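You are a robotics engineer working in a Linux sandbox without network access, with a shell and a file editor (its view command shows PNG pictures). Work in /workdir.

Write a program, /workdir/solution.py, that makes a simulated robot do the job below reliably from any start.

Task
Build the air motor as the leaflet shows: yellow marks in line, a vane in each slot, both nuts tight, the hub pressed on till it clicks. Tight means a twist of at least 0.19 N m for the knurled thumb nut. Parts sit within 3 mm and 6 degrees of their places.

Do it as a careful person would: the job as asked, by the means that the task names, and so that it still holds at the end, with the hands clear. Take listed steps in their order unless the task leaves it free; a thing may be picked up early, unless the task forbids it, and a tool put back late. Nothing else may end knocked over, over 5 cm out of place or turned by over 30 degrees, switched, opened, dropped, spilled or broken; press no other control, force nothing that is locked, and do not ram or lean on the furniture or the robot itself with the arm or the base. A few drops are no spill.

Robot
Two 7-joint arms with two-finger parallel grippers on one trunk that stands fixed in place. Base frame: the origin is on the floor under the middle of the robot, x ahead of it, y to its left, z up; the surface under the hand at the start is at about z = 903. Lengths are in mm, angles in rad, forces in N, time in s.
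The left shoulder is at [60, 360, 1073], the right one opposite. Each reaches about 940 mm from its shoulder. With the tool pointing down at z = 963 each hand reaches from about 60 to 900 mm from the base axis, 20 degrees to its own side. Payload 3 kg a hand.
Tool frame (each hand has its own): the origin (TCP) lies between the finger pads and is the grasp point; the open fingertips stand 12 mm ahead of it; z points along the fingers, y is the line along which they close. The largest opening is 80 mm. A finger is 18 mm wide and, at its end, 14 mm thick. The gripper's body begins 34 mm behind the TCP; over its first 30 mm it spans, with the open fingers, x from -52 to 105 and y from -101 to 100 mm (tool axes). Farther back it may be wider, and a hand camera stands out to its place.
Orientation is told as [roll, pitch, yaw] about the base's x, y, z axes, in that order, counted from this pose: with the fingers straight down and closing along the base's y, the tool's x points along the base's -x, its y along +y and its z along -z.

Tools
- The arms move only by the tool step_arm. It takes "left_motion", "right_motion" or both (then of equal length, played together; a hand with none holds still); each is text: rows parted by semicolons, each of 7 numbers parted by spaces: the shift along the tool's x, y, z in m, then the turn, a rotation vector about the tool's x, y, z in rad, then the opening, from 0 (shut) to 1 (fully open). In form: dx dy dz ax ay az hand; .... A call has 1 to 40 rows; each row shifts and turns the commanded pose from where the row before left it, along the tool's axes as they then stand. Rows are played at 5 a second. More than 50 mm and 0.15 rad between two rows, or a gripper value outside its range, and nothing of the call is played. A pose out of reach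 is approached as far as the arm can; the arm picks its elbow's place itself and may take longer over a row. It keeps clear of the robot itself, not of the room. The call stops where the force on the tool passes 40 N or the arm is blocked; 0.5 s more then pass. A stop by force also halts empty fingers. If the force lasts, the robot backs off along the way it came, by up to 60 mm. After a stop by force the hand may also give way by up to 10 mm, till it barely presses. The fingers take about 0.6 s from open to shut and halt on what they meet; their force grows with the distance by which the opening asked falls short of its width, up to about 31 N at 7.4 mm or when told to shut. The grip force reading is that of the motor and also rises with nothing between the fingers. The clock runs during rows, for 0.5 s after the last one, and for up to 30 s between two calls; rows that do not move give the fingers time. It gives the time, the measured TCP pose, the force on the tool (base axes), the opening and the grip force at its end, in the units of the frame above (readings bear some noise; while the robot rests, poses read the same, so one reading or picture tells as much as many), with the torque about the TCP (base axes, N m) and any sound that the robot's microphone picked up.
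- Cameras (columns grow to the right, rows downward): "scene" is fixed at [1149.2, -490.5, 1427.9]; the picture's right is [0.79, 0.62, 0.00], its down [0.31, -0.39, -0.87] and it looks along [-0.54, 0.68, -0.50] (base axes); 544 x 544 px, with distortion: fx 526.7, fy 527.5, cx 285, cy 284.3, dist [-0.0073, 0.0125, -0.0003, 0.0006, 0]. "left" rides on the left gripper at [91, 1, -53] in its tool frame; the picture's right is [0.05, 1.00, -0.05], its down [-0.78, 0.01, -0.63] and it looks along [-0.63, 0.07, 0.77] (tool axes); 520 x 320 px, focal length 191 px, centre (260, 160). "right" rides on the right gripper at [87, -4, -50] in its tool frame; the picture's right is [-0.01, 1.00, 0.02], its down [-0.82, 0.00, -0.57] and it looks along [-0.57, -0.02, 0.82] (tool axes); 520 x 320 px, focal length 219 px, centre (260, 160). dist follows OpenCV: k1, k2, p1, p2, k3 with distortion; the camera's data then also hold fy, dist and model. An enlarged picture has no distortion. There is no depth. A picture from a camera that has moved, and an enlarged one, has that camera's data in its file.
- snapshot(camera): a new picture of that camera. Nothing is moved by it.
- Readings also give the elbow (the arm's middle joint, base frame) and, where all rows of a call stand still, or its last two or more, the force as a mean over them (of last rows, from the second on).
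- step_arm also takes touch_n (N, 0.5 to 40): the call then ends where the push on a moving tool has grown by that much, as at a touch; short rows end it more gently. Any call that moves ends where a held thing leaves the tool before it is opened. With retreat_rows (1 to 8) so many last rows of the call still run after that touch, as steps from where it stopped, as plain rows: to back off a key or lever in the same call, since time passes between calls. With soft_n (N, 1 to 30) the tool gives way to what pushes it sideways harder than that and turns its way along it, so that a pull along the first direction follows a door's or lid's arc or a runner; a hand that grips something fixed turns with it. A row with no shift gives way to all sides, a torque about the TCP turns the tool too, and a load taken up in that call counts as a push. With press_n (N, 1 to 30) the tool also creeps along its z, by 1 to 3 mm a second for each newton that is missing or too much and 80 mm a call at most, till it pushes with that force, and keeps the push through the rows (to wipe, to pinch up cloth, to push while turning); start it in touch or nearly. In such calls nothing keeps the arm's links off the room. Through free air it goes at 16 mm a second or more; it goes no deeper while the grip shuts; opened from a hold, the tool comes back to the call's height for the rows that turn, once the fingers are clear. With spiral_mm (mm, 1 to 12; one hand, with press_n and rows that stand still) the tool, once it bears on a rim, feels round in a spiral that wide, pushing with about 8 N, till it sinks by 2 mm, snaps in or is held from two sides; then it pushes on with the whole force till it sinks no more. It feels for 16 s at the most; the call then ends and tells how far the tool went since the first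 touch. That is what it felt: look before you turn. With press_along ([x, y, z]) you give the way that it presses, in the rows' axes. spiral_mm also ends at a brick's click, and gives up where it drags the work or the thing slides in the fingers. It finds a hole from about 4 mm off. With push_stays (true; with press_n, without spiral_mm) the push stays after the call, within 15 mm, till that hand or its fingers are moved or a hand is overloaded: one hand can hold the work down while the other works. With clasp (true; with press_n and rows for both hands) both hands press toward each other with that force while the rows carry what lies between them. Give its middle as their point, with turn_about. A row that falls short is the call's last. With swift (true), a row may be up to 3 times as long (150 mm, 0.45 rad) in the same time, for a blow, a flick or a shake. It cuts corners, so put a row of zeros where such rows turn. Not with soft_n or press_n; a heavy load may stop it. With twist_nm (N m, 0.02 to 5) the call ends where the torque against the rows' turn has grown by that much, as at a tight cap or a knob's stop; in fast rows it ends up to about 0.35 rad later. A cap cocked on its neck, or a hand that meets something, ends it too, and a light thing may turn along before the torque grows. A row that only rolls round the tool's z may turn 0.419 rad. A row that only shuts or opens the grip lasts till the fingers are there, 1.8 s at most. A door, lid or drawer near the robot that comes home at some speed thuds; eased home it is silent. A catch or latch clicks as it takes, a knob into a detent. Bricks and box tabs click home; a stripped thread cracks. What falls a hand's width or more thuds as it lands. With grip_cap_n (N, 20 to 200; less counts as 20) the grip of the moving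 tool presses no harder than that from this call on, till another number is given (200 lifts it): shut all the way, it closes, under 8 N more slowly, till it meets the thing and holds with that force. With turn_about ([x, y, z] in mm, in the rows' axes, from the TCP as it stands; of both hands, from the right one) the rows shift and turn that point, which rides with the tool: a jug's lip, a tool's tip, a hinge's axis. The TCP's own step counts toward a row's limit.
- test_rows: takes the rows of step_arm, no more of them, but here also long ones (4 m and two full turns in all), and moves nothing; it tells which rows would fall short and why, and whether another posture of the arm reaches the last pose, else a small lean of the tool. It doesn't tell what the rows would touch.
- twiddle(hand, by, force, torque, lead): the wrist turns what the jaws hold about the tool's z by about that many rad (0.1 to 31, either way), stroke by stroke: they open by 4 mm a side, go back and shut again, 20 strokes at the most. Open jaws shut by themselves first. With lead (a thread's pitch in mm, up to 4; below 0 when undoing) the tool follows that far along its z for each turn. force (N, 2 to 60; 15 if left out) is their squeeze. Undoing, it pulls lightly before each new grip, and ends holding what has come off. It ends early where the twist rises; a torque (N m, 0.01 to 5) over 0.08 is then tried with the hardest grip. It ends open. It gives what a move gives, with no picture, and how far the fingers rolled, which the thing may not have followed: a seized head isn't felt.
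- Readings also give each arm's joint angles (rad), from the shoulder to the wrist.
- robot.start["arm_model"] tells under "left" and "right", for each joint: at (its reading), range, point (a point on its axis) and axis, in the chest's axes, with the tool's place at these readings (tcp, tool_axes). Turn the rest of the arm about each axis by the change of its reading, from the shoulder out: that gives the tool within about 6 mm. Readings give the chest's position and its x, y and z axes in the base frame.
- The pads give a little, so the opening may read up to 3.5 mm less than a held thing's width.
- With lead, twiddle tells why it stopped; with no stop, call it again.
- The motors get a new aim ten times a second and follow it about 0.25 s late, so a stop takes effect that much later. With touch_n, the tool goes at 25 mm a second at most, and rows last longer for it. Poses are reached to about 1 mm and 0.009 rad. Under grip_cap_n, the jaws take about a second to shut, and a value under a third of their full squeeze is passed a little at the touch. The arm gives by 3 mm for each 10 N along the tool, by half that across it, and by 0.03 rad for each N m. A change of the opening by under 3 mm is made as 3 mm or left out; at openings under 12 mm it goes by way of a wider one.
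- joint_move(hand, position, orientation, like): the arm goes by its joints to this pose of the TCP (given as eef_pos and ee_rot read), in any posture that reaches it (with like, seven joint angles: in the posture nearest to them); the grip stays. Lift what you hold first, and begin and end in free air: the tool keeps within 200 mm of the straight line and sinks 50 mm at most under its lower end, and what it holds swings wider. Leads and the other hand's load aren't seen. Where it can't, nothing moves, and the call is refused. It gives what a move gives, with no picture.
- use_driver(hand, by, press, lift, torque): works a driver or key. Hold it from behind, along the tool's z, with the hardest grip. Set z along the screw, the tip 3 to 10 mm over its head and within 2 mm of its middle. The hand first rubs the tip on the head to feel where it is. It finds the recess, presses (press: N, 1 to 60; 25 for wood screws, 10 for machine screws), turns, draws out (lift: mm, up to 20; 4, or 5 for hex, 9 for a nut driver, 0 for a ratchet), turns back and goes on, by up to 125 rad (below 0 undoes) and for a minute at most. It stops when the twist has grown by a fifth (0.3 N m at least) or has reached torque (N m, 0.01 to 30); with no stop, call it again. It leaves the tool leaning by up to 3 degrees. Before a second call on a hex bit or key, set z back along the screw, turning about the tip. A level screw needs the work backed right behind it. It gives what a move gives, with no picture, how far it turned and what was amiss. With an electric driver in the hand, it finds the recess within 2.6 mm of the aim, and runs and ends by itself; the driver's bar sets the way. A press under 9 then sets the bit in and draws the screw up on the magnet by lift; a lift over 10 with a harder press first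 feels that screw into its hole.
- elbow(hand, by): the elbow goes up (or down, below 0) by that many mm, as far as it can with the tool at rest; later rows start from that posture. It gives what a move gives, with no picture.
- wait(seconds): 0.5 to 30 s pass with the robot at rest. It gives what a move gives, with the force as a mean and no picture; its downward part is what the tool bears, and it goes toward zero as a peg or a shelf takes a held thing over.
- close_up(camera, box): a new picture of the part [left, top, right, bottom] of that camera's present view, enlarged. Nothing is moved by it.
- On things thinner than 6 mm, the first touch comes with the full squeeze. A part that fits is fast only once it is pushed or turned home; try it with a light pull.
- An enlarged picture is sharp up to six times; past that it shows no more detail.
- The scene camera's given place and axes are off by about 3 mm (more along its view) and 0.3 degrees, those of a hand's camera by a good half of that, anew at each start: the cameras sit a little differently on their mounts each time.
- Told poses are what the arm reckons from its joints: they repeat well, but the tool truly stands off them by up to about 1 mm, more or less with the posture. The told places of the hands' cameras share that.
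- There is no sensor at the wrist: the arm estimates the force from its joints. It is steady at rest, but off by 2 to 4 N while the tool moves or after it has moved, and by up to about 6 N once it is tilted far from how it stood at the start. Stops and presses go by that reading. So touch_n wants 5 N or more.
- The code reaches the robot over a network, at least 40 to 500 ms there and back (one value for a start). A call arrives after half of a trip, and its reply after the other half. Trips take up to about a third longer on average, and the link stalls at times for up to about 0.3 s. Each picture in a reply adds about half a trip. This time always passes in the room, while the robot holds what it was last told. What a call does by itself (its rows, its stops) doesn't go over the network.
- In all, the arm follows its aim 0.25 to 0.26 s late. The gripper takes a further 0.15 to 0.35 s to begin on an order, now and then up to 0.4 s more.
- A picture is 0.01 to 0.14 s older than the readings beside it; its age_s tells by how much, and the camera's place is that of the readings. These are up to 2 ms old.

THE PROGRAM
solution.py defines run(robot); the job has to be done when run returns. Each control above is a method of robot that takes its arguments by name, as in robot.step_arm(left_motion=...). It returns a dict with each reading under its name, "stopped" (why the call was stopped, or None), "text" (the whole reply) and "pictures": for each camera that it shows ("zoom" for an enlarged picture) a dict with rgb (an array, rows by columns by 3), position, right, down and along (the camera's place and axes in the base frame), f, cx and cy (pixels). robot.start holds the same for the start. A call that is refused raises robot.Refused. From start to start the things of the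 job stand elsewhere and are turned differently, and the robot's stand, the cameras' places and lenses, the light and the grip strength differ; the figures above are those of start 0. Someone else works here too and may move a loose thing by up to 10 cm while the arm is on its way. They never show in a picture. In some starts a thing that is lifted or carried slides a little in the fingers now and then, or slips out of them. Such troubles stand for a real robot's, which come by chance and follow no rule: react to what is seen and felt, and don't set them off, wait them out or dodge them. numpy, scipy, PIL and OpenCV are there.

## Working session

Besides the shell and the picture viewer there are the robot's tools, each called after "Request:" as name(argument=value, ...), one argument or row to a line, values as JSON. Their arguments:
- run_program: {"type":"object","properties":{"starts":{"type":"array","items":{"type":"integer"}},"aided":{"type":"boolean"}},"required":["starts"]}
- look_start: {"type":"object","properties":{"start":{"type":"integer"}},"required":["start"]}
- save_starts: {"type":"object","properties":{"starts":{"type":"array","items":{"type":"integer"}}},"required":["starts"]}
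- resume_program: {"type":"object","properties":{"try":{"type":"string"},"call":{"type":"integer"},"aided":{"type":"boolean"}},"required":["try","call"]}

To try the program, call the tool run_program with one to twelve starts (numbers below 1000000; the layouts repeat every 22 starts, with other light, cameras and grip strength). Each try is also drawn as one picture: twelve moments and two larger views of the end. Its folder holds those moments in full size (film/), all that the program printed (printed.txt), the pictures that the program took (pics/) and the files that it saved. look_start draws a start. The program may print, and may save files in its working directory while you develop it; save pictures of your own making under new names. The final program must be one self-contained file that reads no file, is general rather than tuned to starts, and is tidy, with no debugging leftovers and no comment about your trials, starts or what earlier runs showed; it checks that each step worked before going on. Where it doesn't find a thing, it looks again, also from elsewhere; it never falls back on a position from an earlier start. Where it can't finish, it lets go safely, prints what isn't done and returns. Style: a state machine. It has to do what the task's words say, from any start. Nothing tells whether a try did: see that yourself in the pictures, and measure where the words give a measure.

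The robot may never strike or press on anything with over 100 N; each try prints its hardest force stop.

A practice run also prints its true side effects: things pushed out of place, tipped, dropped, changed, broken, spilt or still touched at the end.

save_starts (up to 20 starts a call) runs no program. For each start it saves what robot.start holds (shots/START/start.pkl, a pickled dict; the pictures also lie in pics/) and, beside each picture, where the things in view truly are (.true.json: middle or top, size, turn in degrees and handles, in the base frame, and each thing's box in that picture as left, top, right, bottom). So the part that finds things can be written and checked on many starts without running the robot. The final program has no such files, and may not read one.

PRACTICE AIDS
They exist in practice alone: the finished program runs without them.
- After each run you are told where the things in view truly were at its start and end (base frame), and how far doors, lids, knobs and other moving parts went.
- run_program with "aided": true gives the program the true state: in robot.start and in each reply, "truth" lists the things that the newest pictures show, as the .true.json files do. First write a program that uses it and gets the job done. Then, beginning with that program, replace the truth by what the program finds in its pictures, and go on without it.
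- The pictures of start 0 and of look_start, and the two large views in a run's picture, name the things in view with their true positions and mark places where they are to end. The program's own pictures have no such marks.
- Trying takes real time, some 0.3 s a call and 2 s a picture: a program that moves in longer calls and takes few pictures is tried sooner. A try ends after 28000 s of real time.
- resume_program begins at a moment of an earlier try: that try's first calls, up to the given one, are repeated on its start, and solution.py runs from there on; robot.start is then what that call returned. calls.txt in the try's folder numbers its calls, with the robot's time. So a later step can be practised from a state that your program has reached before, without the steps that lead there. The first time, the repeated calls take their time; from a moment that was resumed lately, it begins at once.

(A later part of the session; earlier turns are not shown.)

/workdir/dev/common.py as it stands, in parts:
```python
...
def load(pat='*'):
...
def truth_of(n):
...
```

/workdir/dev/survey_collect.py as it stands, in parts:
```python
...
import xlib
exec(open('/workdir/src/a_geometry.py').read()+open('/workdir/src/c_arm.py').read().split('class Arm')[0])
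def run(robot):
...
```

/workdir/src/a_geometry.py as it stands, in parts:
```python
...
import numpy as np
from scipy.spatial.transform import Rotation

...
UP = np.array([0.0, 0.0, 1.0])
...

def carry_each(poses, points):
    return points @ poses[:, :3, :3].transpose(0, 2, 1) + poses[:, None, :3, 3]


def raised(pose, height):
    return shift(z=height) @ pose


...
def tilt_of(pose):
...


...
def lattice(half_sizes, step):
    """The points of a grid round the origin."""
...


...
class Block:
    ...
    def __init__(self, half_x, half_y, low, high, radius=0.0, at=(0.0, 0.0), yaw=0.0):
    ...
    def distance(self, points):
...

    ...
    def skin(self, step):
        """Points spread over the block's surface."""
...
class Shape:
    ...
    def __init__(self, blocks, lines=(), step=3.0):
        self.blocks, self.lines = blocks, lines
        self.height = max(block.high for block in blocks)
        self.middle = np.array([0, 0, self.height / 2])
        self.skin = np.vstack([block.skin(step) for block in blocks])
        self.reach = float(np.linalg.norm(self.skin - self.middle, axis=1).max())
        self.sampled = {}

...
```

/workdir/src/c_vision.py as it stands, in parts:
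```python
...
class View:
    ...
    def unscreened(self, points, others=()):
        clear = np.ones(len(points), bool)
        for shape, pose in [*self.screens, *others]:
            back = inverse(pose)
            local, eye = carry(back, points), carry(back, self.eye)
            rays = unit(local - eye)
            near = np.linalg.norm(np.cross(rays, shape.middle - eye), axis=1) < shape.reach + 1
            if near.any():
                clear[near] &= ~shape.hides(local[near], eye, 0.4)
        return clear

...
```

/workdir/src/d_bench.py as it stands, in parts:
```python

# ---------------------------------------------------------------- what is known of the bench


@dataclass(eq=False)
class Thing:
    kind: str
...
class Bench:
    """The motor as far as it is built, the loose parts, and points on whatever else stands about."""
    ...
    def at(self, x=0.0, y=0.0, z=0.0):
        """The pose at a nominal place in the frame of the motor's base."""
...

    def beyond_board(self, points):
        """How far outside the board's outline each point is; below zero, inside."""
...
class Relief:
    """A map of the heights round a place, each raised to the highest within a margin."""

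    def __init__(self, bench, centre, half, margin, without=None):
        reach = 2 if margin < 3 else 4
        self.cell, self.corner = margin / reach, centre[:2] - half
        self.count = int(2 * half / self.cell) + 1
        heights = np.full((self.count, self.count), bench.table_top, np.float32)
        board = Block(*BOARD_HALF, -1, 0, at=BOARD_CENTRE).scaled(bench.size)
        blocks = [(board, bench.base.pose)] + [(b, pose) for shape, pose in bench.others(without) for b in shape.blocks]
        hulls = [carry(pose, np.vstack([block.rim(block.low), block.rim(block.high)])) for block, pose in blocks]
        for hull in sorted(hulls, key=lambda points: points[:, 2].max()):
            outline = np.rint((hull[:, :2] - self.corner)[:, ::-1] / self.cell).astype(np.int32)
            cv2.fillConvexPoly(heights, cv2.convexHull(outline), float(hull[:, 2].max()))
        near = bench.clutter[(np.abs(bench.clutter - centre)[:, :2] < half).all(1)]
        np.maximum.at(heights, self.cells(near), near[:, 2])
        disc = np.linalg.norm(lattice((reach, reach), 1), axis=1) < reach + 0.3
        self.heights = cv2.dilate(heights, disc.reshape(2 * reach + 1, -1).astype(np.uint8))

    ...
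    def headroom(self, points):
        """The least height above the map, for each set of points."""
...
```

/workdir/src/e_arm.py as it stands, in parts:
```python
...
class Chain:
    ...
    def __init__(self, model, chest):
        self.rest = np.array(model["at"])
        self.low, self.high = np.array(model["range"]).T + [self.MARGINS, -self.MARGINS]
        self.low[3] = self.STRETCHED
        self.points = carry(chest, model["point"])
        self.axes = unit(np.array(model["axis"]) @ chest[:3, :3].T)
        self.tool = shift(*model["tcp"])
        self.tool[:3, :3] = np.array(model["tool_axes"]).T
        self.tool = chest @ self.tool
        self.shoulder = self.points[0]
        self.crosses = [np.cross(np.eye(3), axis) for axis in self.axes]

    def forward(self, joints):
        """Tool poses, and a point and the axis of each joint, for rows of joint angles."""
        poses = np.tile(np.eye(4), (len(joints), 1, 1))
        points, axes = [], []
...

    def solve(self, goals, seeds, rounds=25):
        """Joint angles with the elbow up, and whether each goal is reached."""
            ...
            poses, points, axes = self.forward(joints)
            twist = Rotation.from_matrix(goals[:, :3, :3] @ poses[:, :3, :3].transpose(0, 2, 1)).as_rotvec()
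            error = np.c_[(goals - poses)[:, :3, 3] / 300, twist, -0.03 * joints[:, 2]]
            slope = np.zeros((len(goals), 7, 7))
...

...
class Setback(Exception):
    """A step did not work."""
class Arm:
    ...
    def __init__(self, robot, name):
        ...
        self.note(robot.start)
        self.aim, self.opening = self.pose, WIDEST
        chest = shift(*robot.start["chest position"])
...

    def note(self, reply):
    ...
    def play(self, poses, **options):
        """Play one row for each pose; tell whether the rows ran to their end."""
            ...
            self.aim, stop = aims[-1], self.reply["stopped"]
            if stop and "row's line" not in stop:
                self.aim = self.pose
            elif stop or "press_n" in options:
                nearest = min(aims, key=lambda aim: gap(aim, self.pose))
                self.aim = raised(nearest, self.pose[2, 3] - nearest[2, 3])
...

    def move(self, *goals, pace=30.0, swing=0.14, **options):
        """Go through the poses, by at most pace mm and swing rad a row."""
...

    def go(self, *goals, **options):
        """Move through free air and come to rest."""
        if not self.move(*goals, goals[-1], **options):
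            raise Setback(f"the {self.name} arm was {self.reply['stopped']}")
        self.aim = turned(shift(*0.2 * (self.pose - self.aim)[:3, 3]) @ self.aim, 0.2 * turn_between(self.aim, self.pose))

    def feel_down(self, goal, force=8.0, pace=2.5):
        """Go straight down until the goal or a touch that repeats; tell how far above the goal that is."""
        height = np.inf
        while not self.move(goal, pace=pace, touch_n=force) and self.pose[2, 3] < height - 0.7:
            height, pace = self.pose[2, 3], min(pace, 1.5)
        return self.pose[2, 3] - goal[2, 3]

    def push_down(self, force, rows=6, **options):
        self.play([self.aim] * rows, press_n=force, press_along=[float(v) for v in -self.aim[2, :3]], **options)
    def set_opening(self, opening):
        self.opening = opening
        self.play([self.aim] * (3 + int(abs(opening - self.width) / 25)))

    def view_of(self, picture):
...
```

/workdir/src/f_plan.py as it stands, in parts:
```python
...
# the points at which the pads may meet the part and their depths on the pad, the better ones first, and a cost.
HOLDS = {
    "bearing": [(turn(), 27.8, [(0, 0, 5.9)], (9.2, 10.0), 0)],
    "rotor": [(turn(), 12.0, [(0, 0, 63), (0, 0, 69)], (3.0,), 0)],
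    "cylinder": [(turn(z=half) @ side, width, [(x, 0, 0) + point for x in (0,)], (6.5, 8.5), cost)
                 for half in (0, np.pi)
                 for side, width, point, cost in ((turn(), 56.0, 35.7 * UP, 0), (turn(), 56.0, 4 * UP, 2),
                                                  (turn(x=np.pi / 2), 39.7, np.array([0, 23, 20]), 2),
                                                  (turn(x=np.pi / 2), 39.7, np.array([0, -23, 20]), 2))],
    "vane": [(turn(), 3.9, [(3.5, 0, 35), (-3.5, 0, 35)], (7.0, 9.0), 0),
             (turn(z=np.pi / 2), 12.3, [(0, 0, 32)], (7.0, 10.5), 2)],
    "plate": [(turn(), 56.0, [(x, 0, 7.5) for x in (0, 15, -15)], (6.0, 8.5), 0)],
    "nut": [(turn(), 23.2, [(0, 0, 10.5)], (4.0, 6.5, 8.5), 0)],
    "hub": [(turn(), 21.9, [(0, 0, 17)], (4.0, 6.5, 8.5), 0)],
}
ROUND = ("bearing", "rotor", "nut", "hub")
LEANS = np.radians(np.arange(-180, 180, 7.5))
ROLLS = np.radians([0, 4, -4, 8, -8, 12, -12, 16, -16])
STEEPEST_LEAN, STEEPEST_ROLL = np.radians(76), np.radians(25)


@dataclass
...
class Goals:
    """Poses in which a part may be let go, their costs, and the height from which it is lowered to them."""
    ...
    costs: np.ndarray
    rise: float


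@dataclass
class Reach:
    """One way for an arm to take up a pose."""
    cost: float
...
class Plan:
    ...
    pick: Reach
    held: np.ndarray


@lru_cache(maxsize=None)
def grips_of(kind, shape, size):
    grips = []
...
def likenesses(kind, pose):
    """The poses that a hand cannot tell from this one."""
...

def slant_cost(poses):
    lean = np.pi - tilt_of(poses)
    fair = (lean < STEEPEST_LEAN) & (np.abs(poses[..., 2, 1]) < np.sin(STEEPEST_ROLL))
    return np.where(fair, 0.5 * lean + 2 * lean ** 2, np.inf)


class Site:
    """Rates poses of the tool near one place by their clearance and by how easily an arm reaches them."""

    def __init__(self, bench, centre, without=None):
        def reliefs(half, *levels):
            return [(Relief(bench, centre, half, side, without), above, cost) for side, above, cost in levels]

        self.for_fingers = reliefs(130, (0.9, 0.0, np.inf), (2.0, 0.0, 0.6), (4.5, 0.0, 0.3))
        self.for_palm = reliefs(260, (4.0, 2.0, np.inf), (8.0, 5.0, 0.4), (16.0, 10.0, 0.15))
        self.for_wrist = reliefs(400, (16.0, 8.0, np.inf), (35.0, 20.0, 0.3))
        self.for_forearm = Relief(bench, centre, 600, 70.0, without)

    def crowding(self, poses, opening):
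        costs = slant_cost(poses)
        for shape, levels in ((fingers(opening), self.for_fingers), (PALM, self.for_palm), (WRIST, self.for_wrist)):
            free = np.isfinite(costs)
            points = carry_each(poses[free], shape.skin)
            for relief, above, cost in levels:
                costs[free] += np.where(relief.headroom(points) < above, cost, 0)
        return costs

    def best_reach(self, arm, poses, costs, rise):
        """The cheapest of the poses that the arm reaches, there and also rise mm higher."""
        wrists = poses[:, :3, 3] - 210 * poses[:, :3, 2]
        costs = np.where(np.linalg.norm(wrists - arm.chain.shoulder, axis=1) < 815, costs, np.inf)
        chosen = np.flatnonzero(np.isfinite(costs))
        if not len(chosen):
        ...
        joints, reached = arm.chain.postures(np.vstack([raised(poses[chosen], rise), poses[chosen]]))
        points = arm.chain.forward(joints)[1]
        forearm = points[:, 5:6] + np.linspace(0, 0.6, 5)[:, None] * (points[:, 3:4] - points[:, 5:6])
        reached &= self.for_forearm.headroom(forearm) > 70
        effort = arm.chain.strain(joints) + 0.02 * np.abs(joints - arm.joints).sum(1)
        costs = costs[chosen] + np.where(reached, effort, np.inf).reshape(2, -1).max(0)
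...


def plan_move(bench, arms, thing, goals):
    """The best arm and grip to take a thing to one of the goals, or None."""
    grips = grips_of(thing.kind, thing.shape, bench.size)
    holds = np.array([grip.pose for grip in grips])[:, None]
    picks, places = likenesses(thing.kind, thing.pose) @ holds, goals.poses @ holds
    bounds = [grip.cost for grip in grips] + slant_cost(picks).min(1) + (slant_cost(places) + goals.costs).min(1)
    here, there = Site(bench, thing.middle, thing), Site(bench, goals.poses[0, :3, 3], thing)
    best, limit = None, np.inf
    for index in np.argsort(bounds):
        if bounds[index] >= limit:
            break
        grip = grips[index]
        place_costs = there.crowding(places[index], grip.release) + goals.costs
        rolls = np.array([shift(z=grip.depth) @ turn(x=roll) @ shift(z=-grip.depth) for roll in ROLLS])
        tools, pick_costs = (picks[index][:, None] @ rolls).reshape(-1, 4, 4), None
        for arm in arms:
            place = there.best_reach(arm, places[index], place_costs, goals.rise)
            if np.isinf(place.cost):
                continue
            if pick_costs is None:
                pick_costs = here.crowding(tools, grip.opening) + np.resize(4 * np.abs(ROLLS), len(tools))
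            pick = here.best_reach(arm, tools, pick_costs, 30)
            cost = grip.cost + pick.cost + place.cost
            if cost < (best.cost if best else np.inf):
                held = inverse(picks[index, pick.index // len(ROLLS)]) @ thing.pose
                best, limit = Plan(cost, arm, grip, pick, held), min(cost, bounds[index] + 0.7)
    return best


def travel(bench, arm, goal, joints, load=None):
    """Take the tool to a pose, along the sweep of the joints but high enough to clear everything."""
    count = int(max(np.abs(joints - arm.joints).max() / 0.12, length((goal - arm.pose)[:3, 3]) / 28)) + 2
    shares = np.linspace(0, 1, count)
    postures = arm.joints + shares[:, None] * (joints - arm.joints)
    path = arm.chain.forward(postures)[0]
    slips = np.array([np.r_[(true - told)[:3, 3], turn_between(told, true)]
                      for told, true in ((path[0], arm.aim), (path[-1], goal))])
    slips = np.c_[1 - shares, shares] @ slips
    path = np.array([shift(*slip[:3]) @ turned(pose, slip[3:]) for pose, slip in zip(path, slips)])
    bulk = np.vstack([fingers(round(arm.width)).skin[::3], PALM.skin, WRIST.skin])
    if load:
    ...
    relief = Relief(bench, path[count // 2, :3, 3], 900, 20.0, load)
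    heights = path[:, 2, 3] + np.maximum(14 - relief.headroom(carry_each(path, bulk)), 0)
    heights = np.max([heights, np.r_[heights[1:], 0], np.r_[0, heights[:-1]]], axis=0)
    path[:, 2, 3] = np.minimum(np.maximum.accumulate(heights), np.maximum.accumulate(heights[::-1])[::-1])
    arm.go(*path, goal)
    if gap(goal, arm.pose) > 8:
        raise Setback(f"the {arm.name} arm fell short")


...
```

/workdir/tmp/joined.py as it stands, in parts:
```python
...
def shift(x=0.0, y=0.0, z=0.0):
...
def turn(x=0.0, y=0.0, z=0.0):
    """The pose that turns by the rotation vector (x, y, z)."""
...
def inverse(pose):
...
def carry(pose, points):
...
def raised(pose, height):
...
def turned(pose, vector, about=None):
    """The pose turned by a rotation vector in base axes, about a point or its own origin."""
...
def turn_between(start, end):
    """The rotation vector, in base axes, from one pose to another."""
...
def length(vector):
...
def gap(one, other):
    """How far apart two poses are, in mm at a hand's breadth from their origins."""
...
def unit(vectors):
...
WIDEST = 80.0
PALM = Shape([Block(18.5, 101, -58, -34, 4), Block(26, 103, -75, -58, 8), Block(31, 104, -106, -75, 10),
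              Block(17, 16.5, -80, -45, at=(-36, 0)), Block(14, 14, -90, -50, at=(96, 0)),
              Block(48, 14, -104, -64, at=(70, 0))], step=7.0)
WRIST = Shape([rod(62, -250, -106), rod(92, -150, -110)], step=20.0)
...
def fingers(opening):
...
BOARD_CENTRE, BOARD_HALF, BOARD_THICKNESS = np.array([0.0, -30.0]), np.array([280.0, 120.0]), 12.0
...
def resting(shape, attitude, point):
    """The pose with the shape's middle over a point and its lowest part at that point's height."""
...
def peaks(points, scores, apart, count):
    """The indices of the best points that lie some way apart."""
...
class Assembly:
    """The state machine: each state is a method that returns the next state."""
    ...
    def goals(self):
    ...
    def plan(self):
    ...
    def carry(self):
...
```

View /workdir/tmp/m.png

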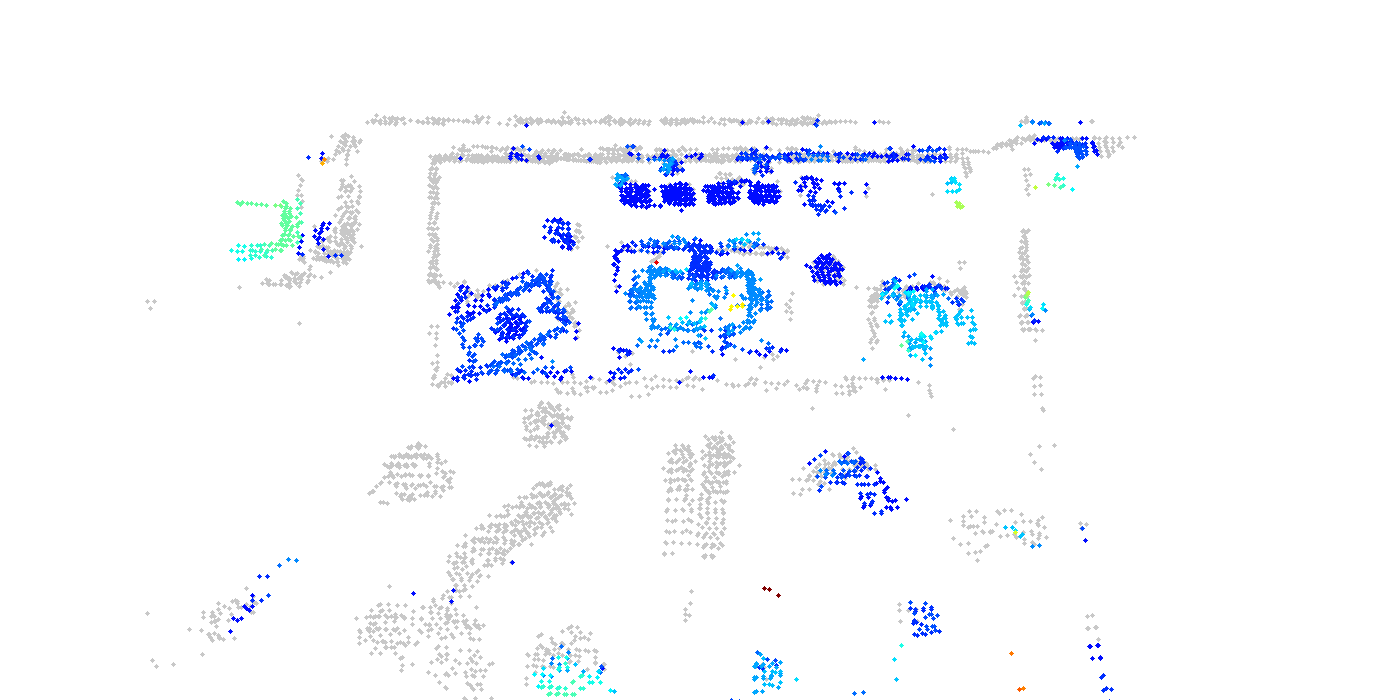

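```bash
cd /workdir
python3 - <<'E'
import re
p='src/e_arm.py'; s=open(p).read()
s=s.replace('''            if stop and "row's line" not in stop:
                self.aim = self.pose
            elif stop or "press_n" in options:
                nearest''','''            if "press_n" in options or stop and "row's line" not in stop:
                self.aim, self.adrift = self.pose, True
            elif stop:
                nearest''')
s=s.replace("self.aim, self.opening = self.pose, WIDEST","self.aim, self.adrift, self.opening = self.pose, False, WIDEST")
a=s.index('    def go('); b=s.index('    def feel_down')
s=s[:a]+'''    def go(self, *goals, **options):
        """Move through free air and come to rest."""
        for _ in range(3):
            if not self.move(*goals, goals[-1], **options):
                raise Setback(f"the {self.name} arm was {self.reply['stopped']}")
            astray = gap(self.aim, self.pose) > 3.5
            share = 1 if astray or self.adrift else 0.2
            self.aim = turned(shift(*share * (self.pose - self.aim)[:3, 3]) @ self.aim, share * turn_between(self.aim, self.pose))
            self.adrift, goals = False, goals[-1:]
            if not astray:
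                return
        raise Setback(f"the {self.name} arm fell short")

'''+s[b:]
s=s.replace('''        self.play([self.aim] * (3 + int(abs(opening - self.width) / 25)))
''','''        self.play([self.aim] * (2 + int(abs(opening - self.width) / 25)))

    def lift(self, height):
        self.go(raised(self.aim, height), pace=7)

    def twiddle(self, **options):
        self.note(self.robot.twiddle(hand=self.name, **options))
        self.aim, self.adrift, self.opening = self.pose, True, min(self.width, WIDEST)
''')
open(p,'w').write(s)

p='src/c_vision.py'; s=open(p).read()
s=s.replace('''        clear = np.ones(len(points), bool)
        for shape, pose in [*self.screens, *others]:''','''        """Which points are in sight. The others count as a little lower, so that what is let into them shows."""
        clear = np.ones(len(points), bool)
        for shape, pose in self.screens + [(shape, raised(pose, -2.5)) for shape, pose in others]:''')
open(p,'w').write(s)

p='src/f_plan.py'; s=open(p).read()
s=s.replace('''    arm.go(*path, goal)
    if gap(goal, arm.pose) > 8:
        raise Setback(f"the {arm.name} arm fell short")
''','''    for _ in range(12):
        postures, reached = arm.chain.solve(path, postures, rounds=12)
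        if reached.all():
            break
        path[~reached, :2, 3] += 6 * unit(arm.chain.shoulder[:2] - path[~reached, :2, 3])
    arm.go(*path, goal)
''')
open(p,'w').write(s)
E
python3 - <<'E'
import sys; sys.path.insert(0,'/workdir/dev')
from common import *
globals().update(load('a*'))
R={}
for n in range(22):
    T=truth_of(n); B=shift(*T['base'])@turn(z=T['yaw'])
    print(n,T['base'].round(),round(np.degrees(T['yaw'])),round(T['s'],3),[round(length(T['base'][:2]-[60,y])) for y in (360,-360)],len(T['things']))
    for t in T['things']: R.setdefault(t['kind'],[]).append(carry(inverse(B),t['centre']))
for k,v in R.items(): print(k,np.min(v,0).round(),np.max(v,0).round())
E
cat dev/plantest.py
```

```text
0 [707.  28. 914.] -91 0.933 [727, 754] 12
1 [ 709. -234.  905.] -101 0.952 [880, 661] 12
2 [714. -15. 917.] -90 0.942 [754, 739] 12
3 [789. 150. 909.] -78 0.942 [759, 889] 12
4 [772. -11. 904.] -91 0.981 [803, 793] 12
5 [ 754. -287.  910.] -101 0.952 [949, 698] 12
6 [ 732. -225.  905.] -101 0.962 [890, 685] 12
7 [ 754. -185.  906.] -93 0.952 [883, 716] 12
8 [ 686. -177.  908.] -104 0.99 [825, 652] 12
9 [730. 160. 907.] -76 1.0 [700, 848] 12
10 [ 717. -113.  903.] -88 0.962 [810, 702] 12
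11 [709.  76. 913.] -86 0.99 [708, 782] 12
12 [ 743. -146.  911.] -93 0.981 [850, 716] 12
13 [798.  38. 906.] -81 0.942 [805, 838] 12
14 [684. 102. 916.] -81 0.952 [675, 776] 12
15 [ 794. -233.  902.] -100 0.952 [944, 745] 12
16 [ 781. -157.  919.] -93 0.962 [887, 749] 12
17 [ 755. -159.  919.] -93 0.981 [868, 724] 12
18 [ 728. -195.  911.] -93 0.99 [869, 688] 12
19 [734. 123. 914.] -79 0.981 [715, 829] 12
20 [753.  54. 912.] -84 0.971 [758, 807] 12
21 [706.  88. 902.] -85 0.971 [701, 787] 12
bearing [-199. -110.   10.] [-121. -103.   11.]
rotor [-271. -147.    7.] [184. 152.  39.]
cylinder [-253.  -39.   15.] [-152.  100.   20.]
vane [ -94. -133.   18.] [ 90. -89.  20.]
plate [165.  13.  10.] [210.  39.  14.]
nut [-171. -173.   -4.] [284. 109.   8.]
hub [-154. -171.   -1.] [285. 132.  11.]
from common import *
G=load('*'); globals().update(G)
rng=np.random.default_rng(int(os.environ.get('SEED',0)))
class R: pass
for n in (map(int,sys.argv[1:]) if sys.argv[1:] else range(22)):
    T=truth_of(n); r=R(); r.start=pickle.load(open(f'/workdir/shots/{n}/start.pkl','rb'))
    job=Assembly(r); b=job.bench=Bench(shift(*T['base'])@turn(z=T['yaw']),T['s'])
    for t in T['things']:
        S=b.shapes[t['kind']]; yaw=np.radians(t['yaw']) if t['tilt']<20 else rng.uniform(0,6.28)
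        A=turn(z=yaw)@turn(y=np.radians(t['tilt']))
        b.loose.append(Thing(t['kind'],S,placed(A,np.array(t['centre'])-A[:3,:3]@S.middle)))
    out=[];t0=time.time()
    while job.todo:
        st=job.step; th=next(t for t in b.loose if t.kind==st.kind); job.thing=th
        g=job.goals(); p=plan_move(b,job.arms,th,g)
        out.append(f"{st.kind[:3]}:"+(f"{p.arm.name[0]}{p.cost:.1f}/{180-np.degrees(tilt_of(p.pick.pose)):.0f}" if p else 'NONE'))
        th.pose=min(job.seats(),key=lambda s:s[1])[0]; b.loose.remove(th)
        if st.kind!='vane': b.built.append(th)
        job.todo.pop(0)
    print(n,' '.join(out),f'{time.time()-t0:.0f}s',flush=True)
```

```bash
cd /workdir && python3 - <<'E'
p='src/f_plan.py'; s=open(p).read()
a=s.index('HOLDS = {'); b=s.index('ROUND = ')
s=s[:a]+'''HOLDS = {
    "bearing": [(turn(), 27.8, [(0, 0, 5.9)], (9.2, 10.0), 0),
                (turn(), 27.8, [(2.5, 0, 6.5), (-2.5, 0, 6.5)], (10.0,), 0.4)],
    "rotor": [(turn(), 12.0, [(0, 0, 63), (0, 0, 69)], (3.0,), 0)],
    "cylinder": [(turn(z=half) @ side, width, points, (5.0, 8.0), cost)
                 for half in (0, np.pi)
                 for side, width, points, cost in ((turn(), 56.0, [(0, 0, 35.7)], 0), (turn(), 56.0, [(0, 0, 4)], 2),
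                                                   (turn(x=np.pi / 2), 39.7, [(0, 23, 20), (0, -23, 20)], 2))],
    "vane": [(turn(), 3.9, [(3.5, 0, 35), (-3.5, 0, 35)], (7.0, 9.0), 0),
             (turn(z=np.pi / 2), 12.3, [(0, y, 32) for y in (0, 4, -4)], (7.0, 10.5), 2)],
    "plate": [(turn(), 56.0, [(x, 0, 7.5) for x in (0, 12, -12)], (6.0, 8.5), 0)],
    "nut": [(turn(), 23.2, [(0, 0, 10.5)], (4.0, 6.5, 8.5), 0)],
    "hub": [(turn(), 21.9, [(0, 0, 15)], (4.0, 6.5, 8.5), 0)],
}
'''+s[b:]
s=s.replace('''ROLLS = np.radians([0, 4, -4, 8, -8, 12, -12, 16, -16])
''','''# Turns by which the tool may be off a grip as it takes a part, with their costs. Light parts turn to suit
# the pads; the lying rotor swings down between them when it is lifted by its shaft.
ROLLS = [(turn(x=roll), 5 * abs(roll)) for roll in np.radians([0, 4, -4, 8, -8, 12, -12, 16, -16])]
SWINGS = [(turn(y=way * swing), 3 * abs(swing - 1.2)) for way in (1, -1) for swing in np.radians([45, 55, 65, 75, 85, 95])]
''')
s=s.replace('''    rise: float


@dataclass
class Reach''','''    rise: float
    steepest: float = STEEPEST_LEAN


@dataclass
class Reach''')
s=s.replace('''    held: np.ndarray


@lru''','''    held: np.ndarray
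    goals: Goals


@lru''')
s=s.replace('''def slant_cost(poses):
    lean = np.pi - tilt_of(poses)
    fair = (lean < STEEPEST_LEAN)''','''def slant_cost(poses, steepest=STEEPEST_LEAN):
    lean = np.pi - tilt_of(poses)
    fair = (lean < steepest)''')
a=s.index('    def __init__(self, bench, centre, without=None):'); b=s.index('    def best_reach')
s=s[:a]+'''    def __init__(self, bench, centre, without=None):
        def reliefs(half, *levels, cluttered=True):
            return [(Relief(bench, centre, half, side, without, cluttered), above, cost) for side, above, cost in levels]

        self.for_fingers = (reliefs(130, (0.9, 0.0, np.inf), (2.0, 0.0, 0.6), (4.5, 0.0, 0.3), cluttered=False)
                            + reliefs(130, (2.5, -SMUDGE, 1.5)))
        self.for_palm = reliefs(260, (4.0, 2.0, np.inf), (8.0, 5.0, 0.4), (16.0, 10.0, 0.15))
        self.for_wrist = reliefs(400, (16.0, 8.0, np.inf), (35.0, 20.0, 0.3))
        self.for_forearm = Relief(bench, centre, 600, 70.0, without)

    def crowding(self, poses, opening, steepest=STEEPEST_LEAN):
        costs = slant_cost(poses, steepest)
        for shape, levels in ((fingers(opening), self.for_fingers), (PALM, self.for_palm), (WRIST, self.for_wrist)):
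            free = np.isfinite(costs)
            points = carry_each(poses[free], shape.skin)
            for relief, above, cost in levels:
                costs[free] += np.where(relief.headroom(points) < above, cost, 0)
        return costs

'''+s[b:]
a=s.index('def plan_move'); b=s.index('def travel')
s=s[:a]+'''def plan_move(bench, arms, thing, goals):
    """The best arm and grip to take a thing to one of the goals, or None."""
    grips = grips_of(thing.kind, thing.shape, bench.size)
    holds = np.array([grip.pose for grip in grips])[:, None]
    slacks, slack_costs = map(np.array, zip(*ROLLS + SWINGS * int(thing.kind == "rotor" and tilt_of(thing.pose) > 1)))
    depths = np.array([shift(z=grip.depth) for grip in grips])[:, None]
    grasps, places = likenesses(thing.kind, thing.pose) @ holds, goals.poses @ holds
    picks = (grasps[:, :, None] @ (depths @ slacks @ np.linalg.inv(depths))[:, None]).reshape(len(grips), -1, 4, 4)
    slack_costs = np.resize(slack_costs, picks.shape[1])
    bounds = ([grip.cost for grip in grips] + (slant_cost(picks) + slack_costs).min(1)
              + (slant_cost(places, goals.steepest) + goals.costs).min(1))
    here, there = Site(bench, thing.middle, thing), Site(bench, goals.poses[0, :3, 3], thing)
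    best, limit = None, np.inf
    for index in np.argsort(bounds):
        if bounds[index] >= limit:
            break
        grip, pick_costs = grips[index], None
        place_costs = there.crowding(places[index], grip.release, goals.steepest) + goals.costs
        for arm in arms:
            place = there.best_reach(arm, places[index], place_costs, goals.rise)
            if np.isinf(place.cost):
                continue
            if pick_costs is None:
                pick_costs = here.crowding(picks[index], grip.opening) + slack_costs
            pick = here.best_reach(arm, picks[index], pick_costs, HOVER)
            cost = grip.cost + pick.cost + place.cost
            if cost < (best.cost if best else np.inf):
                held = inverse(grasps[index, pick.index // len(slacks)]) @ thing.pose
                best, limit = Plan(cost, arm, grip, pick, held, goals), min(cost, bounds[index] + 1)
    return best


def free_spots(bench, arms, thing):
    """Places on the board with room round them and in easy reach, the best first."""
    spots = carry(bench.at(*BOARD_CENTRE), lattice((*BOARD_HALF * bench.size, 0), 6))
    taken = np.vstack([bench.clutter, *(other.skin for other in bench.built + bench.loose if other is not thing)])
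    room = np.minimum(cKDTree(taken[:, :2]).query(spots[:, :2])[0], -bench.beyond_board(spots))
    stretch = np.min([np.linalg.norm((spots - arm.chain.shoulder)[:, :2], axis=1) for arm in arms], axis=0)
    merits = np.minimum(room, thing.shape.reach + 20) * np.clip((850 - stretch) / 250, 0, 1)
    return spots[peaks(spots, merits, 60, 3)]


def plan_relay(bench, arms, thing, attitude):
    """The best way to set a thing down on a free spot in a given attitude, or None."""
    tips = np.radians([0, 10, -10, 20, -20] if thing.kind in ("nut", "hub") else [0])
    turns = [(spin @ attitude @ half @ turn(y=tip), 2.5 * abs(tip))
             for spin in spins(24) for half in spins(1 + (thing.kind in ROUND and attitude[2, 2] < 0.9)) for tip in tips]
    plans = []
    for spot in free_spots(bench, arms, thing):
        poses = np.array([resting(thing.shape, pose, spot) for pose, _ in turns])
        costs = np.array([cost + 2 * length(pose[:2, 2]) - 2 * pose[0, 2] for pose, cost in turns])
        costs[Relief(bench, spot, 130, 4.0, thing).headroom(carry_each(poses, thing.shape.skin)) < -1] = np.inf
        plans.append(plan_move(bench, arms, thing, Goals(poses, costs, 20)))
    return min(filter(None, plans), key=lambda plan: plan.cost, default=None)


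'''+s[b:]
s=s.replace('''STEEPEST_LEAN, STEEPEST_ROLL = np.radians(76), np.radians(25)
''','''STEEPEST_LEAN, STEEPEST_ROLL = np.radians(76), np.radians(25)
HOVER = 35.0
''')
open(p,'w').write(s)

p='src/a_geometry.py'; s=open(p).read()
s=s.replace("from scipy.spatial.transform","from scipy.spatial import cKDTree\nfrom scipy.spatial.transform")
open(p,'w').write(s)

p='src/d_bench.py'; s=open(p).read()
s=s.replace("margin, without=None):","margin, without=None, cluttered=True):")
s=s.replace("< half).all(1)]","< half).all(1) & cluttered]")
s=s.replace('''# ---------------------------------------------------------------- what is known of the bench

''','''# ---------------------------------------------------------------- what is known of the bench

SMUDGE = 3.0  # the height given to whatever shows on the floor but is too low to be measured

''')
open(p,'w').write(s)
E
cat > tmp/yawtest.py <<'E'
import sys; sys.path.insert(0,'/workdir/dev')
from common import *
G=load('*'); globals().update(G)
class R: pass
for n in (1,13,14):
    T=truth_of(n); r=R(); r.start=pickle.load(open(f'/workdir/shots/{n}/start.pkl','rb'))
    job=Assembly(r); b=job.bench=Bench(shift(*T['base'])@turn(z=T['yaw']),T['s'])
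    b.clutter=carry(b.at(-55,-105,10),lattice((155,14,0),4))
    th=Thing('hub',b.shapes['hub'],np.eye(4)); b.loose=[th]
    for spot in free_spots(b,job.arms,th):
        out=[];t0=time.time()
        for yaw in range(-135,181,45):
            th.pose=resting(th.shape,turn(z=np.radians(yaw))@turn(y=np.pi/2),spot)
            turns=[(spin@turn(y=tip),2.5*abs(tip)) for spin in spins(24) for tip in np.radians([0,10,-10,20,-20])]
            p=plan_move(b,job.arms,th,Goals(np.array([resting(th.shape,q,spot) for q,_ in turns]),np.array([c for _,c in turns]),20))
            out.append(f"{yaw}:"+(f"{p.arm.name[0]}{p.cost:.1f}/{180-np.degrees(tilt_of(p.pick.pose)):.0f}{'u' if p.pick.pose[2,0]>0 else 'd'}" if p else 'NONE'))
        print(n,spot[:2].round(),' '.join(out),round(time.time()-t0))
E
python3 tmp/yawtest.py
```

```text
1 [ 634. -342.] -135:r3.3/22d -90:r3.3/37u -45:r3.5/37u 0:r5.3/15d 45:NONE 90:NONE 135:r3.8/38u 180:r3.3/22d 35
1 [ 579. -374.] -135:r3.3/22d -90:r3.3/22d -45:r3.3/22d 0:r3.6/37u 45:NONE 90:r3.8/37u 135:r3.3/22d 180:r3.3/22d 33
1 [ 653. -401.] -135:r3.3/22d -90:r3.3/22d -45:r3.3/22d 0:r3.6/45u 45:NONE 90:r6.7/15d 135:r3.7/38u 180:r3.3/22d 47
13 [658. 253.] -135:r4.0/30d -90:l3.5/37u -45:l3.5/37u 0:l4.2/23d 45:l3.5/37u 90:l3.3/22d 135:l3.3/22d 180:l3.9/30d 47
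13 [719. 250.] -135:l3.3/22d -90:l3.8/37u -45:l3.8/37u 0:l3.4/22d 45:l3.3/22d 90:l3.3/22d 135:l3.3/22d 180:l3.3/22d 22
13 [728. 191.] -135:l3.5/37u -90:NONE -45:NONE 0:l3.8/22d 45:l3.3/22d 90:l3.3/22d 135:l3.3/22d 180:l3.3/22d 35
14 [588. 317.] -135:r3.3/22d -90:r3.7/22d -45:l3.6/37u 0:l3.3/37u 45:l3.3/22d 90:l3.3/22d 135:l3.3/22d 180:l3.3/22d 32
14 [653. 328.] -135:l3.3/37u -90:l4.0/38u -45:l3.3/37u 0:l3.3/37u 45:l3.3/22d 90:l3.3/22d 135:l3.3/22d 180:l3.3/22d 26
14 [627. 269.] -135:l3.8/37u -90:NONE -45:NONE 0:l3.6/45u 45:l3.3/22d 90:l3.3/22d 135:l3.3/22d 180:l3.3/22d 42
```

```bash
cd /workdir && sed -i 's/for n in (1,13,14)/for n in (1,)/; s/free_spots(b,job.arms,th):/free_spots(b,job.arms,th)[:1]:/' tmp/yawtest.py && python3 -m cProfile -s tottime tmp/yawtest.py | head -24 | cut -c1-150; python3 - <<'E'
import sys; sys.path.insert(0,'/workdir/dev')
from common import *
G=load('*'); globals().update(G)
print(len(fingers(40).skin),len(PALM.skin),len(WRIST.skin))
E
```

```text
1 [ 634. -342.] -135:r3.3/22d -90:r3.3/37u -45:r3.5/37u 0:r5.3/15d 45:NONE 90:NONE 135:r3.8/38u 180:r3.3/22d 34
         6587466 function calls (6572821 primitive calls) in 34.354 seconds

   Ordered by: internal time

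   ncalls  tottime  percall  cumtime  percall filename:lineno(function)
     5326    8.369    0.002   11.278    0.002 joined.py:560(cells)
     5166    4.483    0.001   16.006    0.003 joined.py:564(headroom)
    12168    3.509    0.000    5.388    0.000 joined.py:590(forward)
     1566    3.378    0.002    3.382    0.002 joined.py:40(carry_each)
      468    2.109    0.005   12.635    0.027 joined.py:604(solve)
    17579    1.715    0.000    1.791    0.000 _methods.py:98(_clip)
    11702    1.388    0.000    1.568    0.000 _linalg.py:1689(svd)
    95871    1.200    0.000    1.200    0.000 {method 'astype' of 'numpy.ndarray' objects}
    97812    0.621    0.000    1.097    0.000 _shape_base_impl.py:1211(tile)
    70378    0.487    0.000    0.487    0.000 {method 'reduce' of 'numpy.ufunc' objects}
    21204    0.456    0.000    0.609    0.000 _index_tricks_impl.py:344(__getitem__)
    11700    0.429    0.000    0.623    0.000 _linalg.py:382(solve)
    11700    0.404    0.000    0.781    0.000 numeric.py:2373(isclose)
    11714    0.355    0.000    0.970    0.000 numeric.py:1556(cross)
      522    0.348    0.001   19.742    0.038 joined.py:873(crowding)
   126291    0.335    0.000    0.461    0.000 _twodim_base_impl.py:176(eye)
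    24498    0.312    0.000    0.352    0.000 shape_base.py:380(stack)
    71804    0.215    0.000    0.326    0.000 numeric.py:1420(normalize_axis_tuple)
1502 3358 484
```

```bash
cd /workdir && python3 - <<'E'
p='src/d_bench.py'; s=open(p).read()
a=s.index('            outline = np.rint')
s=s[:a]+'''            cv2.fillConvexPoly(heights, cv2.convexHull(self.cells(hull)), float(hull[:, 2].max()))
        near = bench.clutter[(np.abs(bench.clutter - centre)[:, :2] < half - self.cell).all(1) & cluttered]
        np.maximum.at(heights.T, tuple(self.cells(near).T), near[:, 2])
        disc = np.linalg.norm(lattice((reach, reach), 1), axis=1) < reach + 0.3
        self.heights = cv2.dilate(heights, disc.reshape(2 * reach + 1, -1).astype(np.uint8))

    def cells(self, points):
        return np.rint((points[:, :2] - self.corner) / self.cell).astype(np.int32)

    def headroom(self, poses, points):
        """How high the lowest of the points is above the map, in each pose."""
        if not len(poses):
            return np.zeros(0)
        onto_map = np.diag([1 / self.cell, 1 / self.cell, 1, 1]) @ shift(*-self.corner) @ poses
        points = np.c_[points, np.ones(len(points))].T.astype(np.float32)
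        x, y, z = (onto_map[:, k].astype(np.float32) @ points for k in range(3))
        return (z - cv2.remap(self.heights, x, y, cv2.INTER_NEAREST, borderMode=cv2.BORDER_REPLICATE)).min(1)
'''
open(p,'w').write(s)
p='src/f_plan.py'; s=open(p).read()
a=s.index('class Site:'); b=s.index('    def best_reach')
s=s[:a]+'''class Site:
    """Rates poses of the tool near one place by their clearance and by how easily an arm reaches them."""

    # What it costs when a part of the hand has less than this room to the side and below; whether clutter counts.
    CLEARANCES = [("wrist", 16, 8, np.inf, True), ("palm", 4, 2, np.inf, True), ("fingers", 0.9, 0, np.inf, False),
                  ("fingers", 2, 0, 0.6, False), ("fingers", 4.5, 0, 0.3, False), ("fingers", 2.5, -SMUDGE, 1.5, True),
                  ("palm", 8, 5, 0.4, True), ("palm", 16, 10, 0.15, True), ("wrist", 35, 20, 0.3, True)]
    SPANS = {"fingers": 130, "palm": 260, "wrist": 400}

    def __init__(self, bench, centre, without=None):
        self.tests = [(part, Relief(bench, centre, self.SPANS[part], side, without, cluttered), below, cost)
                      for part, side, below, cost, cluttered in self.CLEARANCES]
        self.for_forearm = Relief(bench, centre, 600, 70.0, without)

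    def crowding(self, poses, opening, steepest=STEEPEST_LEAN):
        costs = slant_cost(poses, steepest)
        shapes = {"fingers": fingers(opening), "palm": PALM, "wrist": WRIST}
        for part, relief, below, cost in self.tests:
            free = np.isfinite(costs)
            costs[free] += np.where(relief.headroom(poses[free], shapes[part].skin) < below, cost, 0)
        return costs

'''+s[b:]
s=s.replace('''        points = arm.chain.forward(joints)[1]
        forearm = points[:, 5:6] + np.linspace(0, 0.6, 5)[:, None] * (points[:, 3:4] - points[:, 5:6])
        reached &= self.for_forearm.headroom(forearm) > 70
''','''        points, forearms = arm.chain.forward(joints)[1], np.tile(np.eye(4), (len(joints), 1, 1))
        forearms[:, :3, 2], forearms[:, :3, 3] = points[:, 3] - points[:, 5], points[:, 5]
        reached &= self.for_forearm.headroom(forearms, np.linspace(0, 0.6, 5)[:, None] * UP) > 70
''')
s=s.replace("chosen = np.flatnonzero(np.isfinite(costs))","chosen = np.argsort(costs)[:min(np.isfinite(costs).sum(), 150)]")
s=s.replace("headroom(carry_each(poses, thing.shape.skin))","headroom(poses, thing.shape.skin)").replace("headroom(carry_each(path, bulk))","headroom(path, bulk)")
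s=s.replace("cost + 2 * length(pose[:2, 2]) - 2 * pose[0, 2]","cost + 2 * (1 + pose[0, 2]) * (pose[2, 2] < 0.8)")
open(p,'w').write(s)
p='src/a_geometry.py'; s=open(p).read()
a=s.index('def carry_each'); b=s.index('def raised')
s=s[:a]+s[b:]
s=s.replace('''        self.skin = np.vstack([block.skin(step) for block in blocks])
''','''        skin = np.vstack([block.skin(step) for block in blocks])
        self.skin = skin[np.sum([block.distance(skin) < 0.01 for block in blocks], axis=0) < 2]
''')
open(p,'w').write(s)
p='src/e_arm.py'; s=open(p).read()
a=s.index('        poses = np.tile(np.eye(4), (len(joints), 1, 1))'); b=s.index('    def solve')
s=s[:a]+'''        angles = (joints - self.rest).T[..., None, None]
        steps = np.eye(4) + np.sin(angles) * self.twists + (1 - np.cos(angles)) * (self.twists @ self.twists)
        poses = np.stack(list(itertools.accumulate(steps, np.matmul)), 1)
        points, axes = ((poses[..., :3, :3] @ vectors[..., None])[..., 0] for vectors in (self.points, self.axes))
        return poses[:, -1] @ self.tool, points + poses[..., :3, 3], axes

'''+s[b:]
s=s.replace('''        self.crosses = [np.cross(np.eye(3), axis) for axis in self.axes]
''','''        self.twists = np.zeros((7, 1, 4, 4))
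        self.twists[:, 0, :3, :3] = np.cross(np.eye(3), self.axes[:, None])
        self.twists[:, 0, :3, 3] = np.cross(self.points, self.axes)
''')
s=s.replace('''            twist = Rotation.from_matrix(goals[:, :3, :3] @ poses[:, :3, :3].transpose(0, 2, 1)).as_rotvec()
''','''            miss = goals[:, :3, :3] @ poses[:, :3, :3].transpose(0, 2, 1)
            sines = miss[:, [2, 0, 1], [1, 2, 0]] - miss[:, [1, 2, 0], [2, 0, 1]]
            twist = unit(sines) * np.arctan2(np.linalg.norm(sines, axis=1), miss.trace(0, 1, 2) - 1)[:, None]
''')
open(p,'w').write(s)
E
python3 -m cProfile -s tottime tmp/yawtest.py | head -14 | cut -c1-150
```

```text
1 [ 634. -342.] -135:r3.3/22d -90:r3.3/37u -45:r3.5/37u 0:r5.3/15d 45:NONE 90:NONE 135:r3.8/38u 180:r3.3/22d 8
         3602199 function calls (3587553 primitive calls) in 9.145 seconds

   Ordered by: internal time

   ncalls  tottime  percall  cumtime  percall filename:lineno(function)
      468    1.313    0.003    6.090    0.013 joined.py:600(solve)
    12168    1.139    0.000    1.982    0.000 joined.py:592(forward)
    24387    0.538    0.000    0.715    0.000 _index_tricks_impl.py:344(__getitem__)
    36504    0.515    0.000    0.515    0.000 joined.py:597(<genexpr>)
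    11700    0.482    0.000    0.720    0.000 _linalg.py:382(solve)
     3183    0.361    0.000    0.361    0.000 {remap}
    11704    0.355    0.000    0.970    0.000 numeric.py:1556(cross)
    12732    0.247    0.000    0.261    0.000 joined.py:565(<genexpr>)
```

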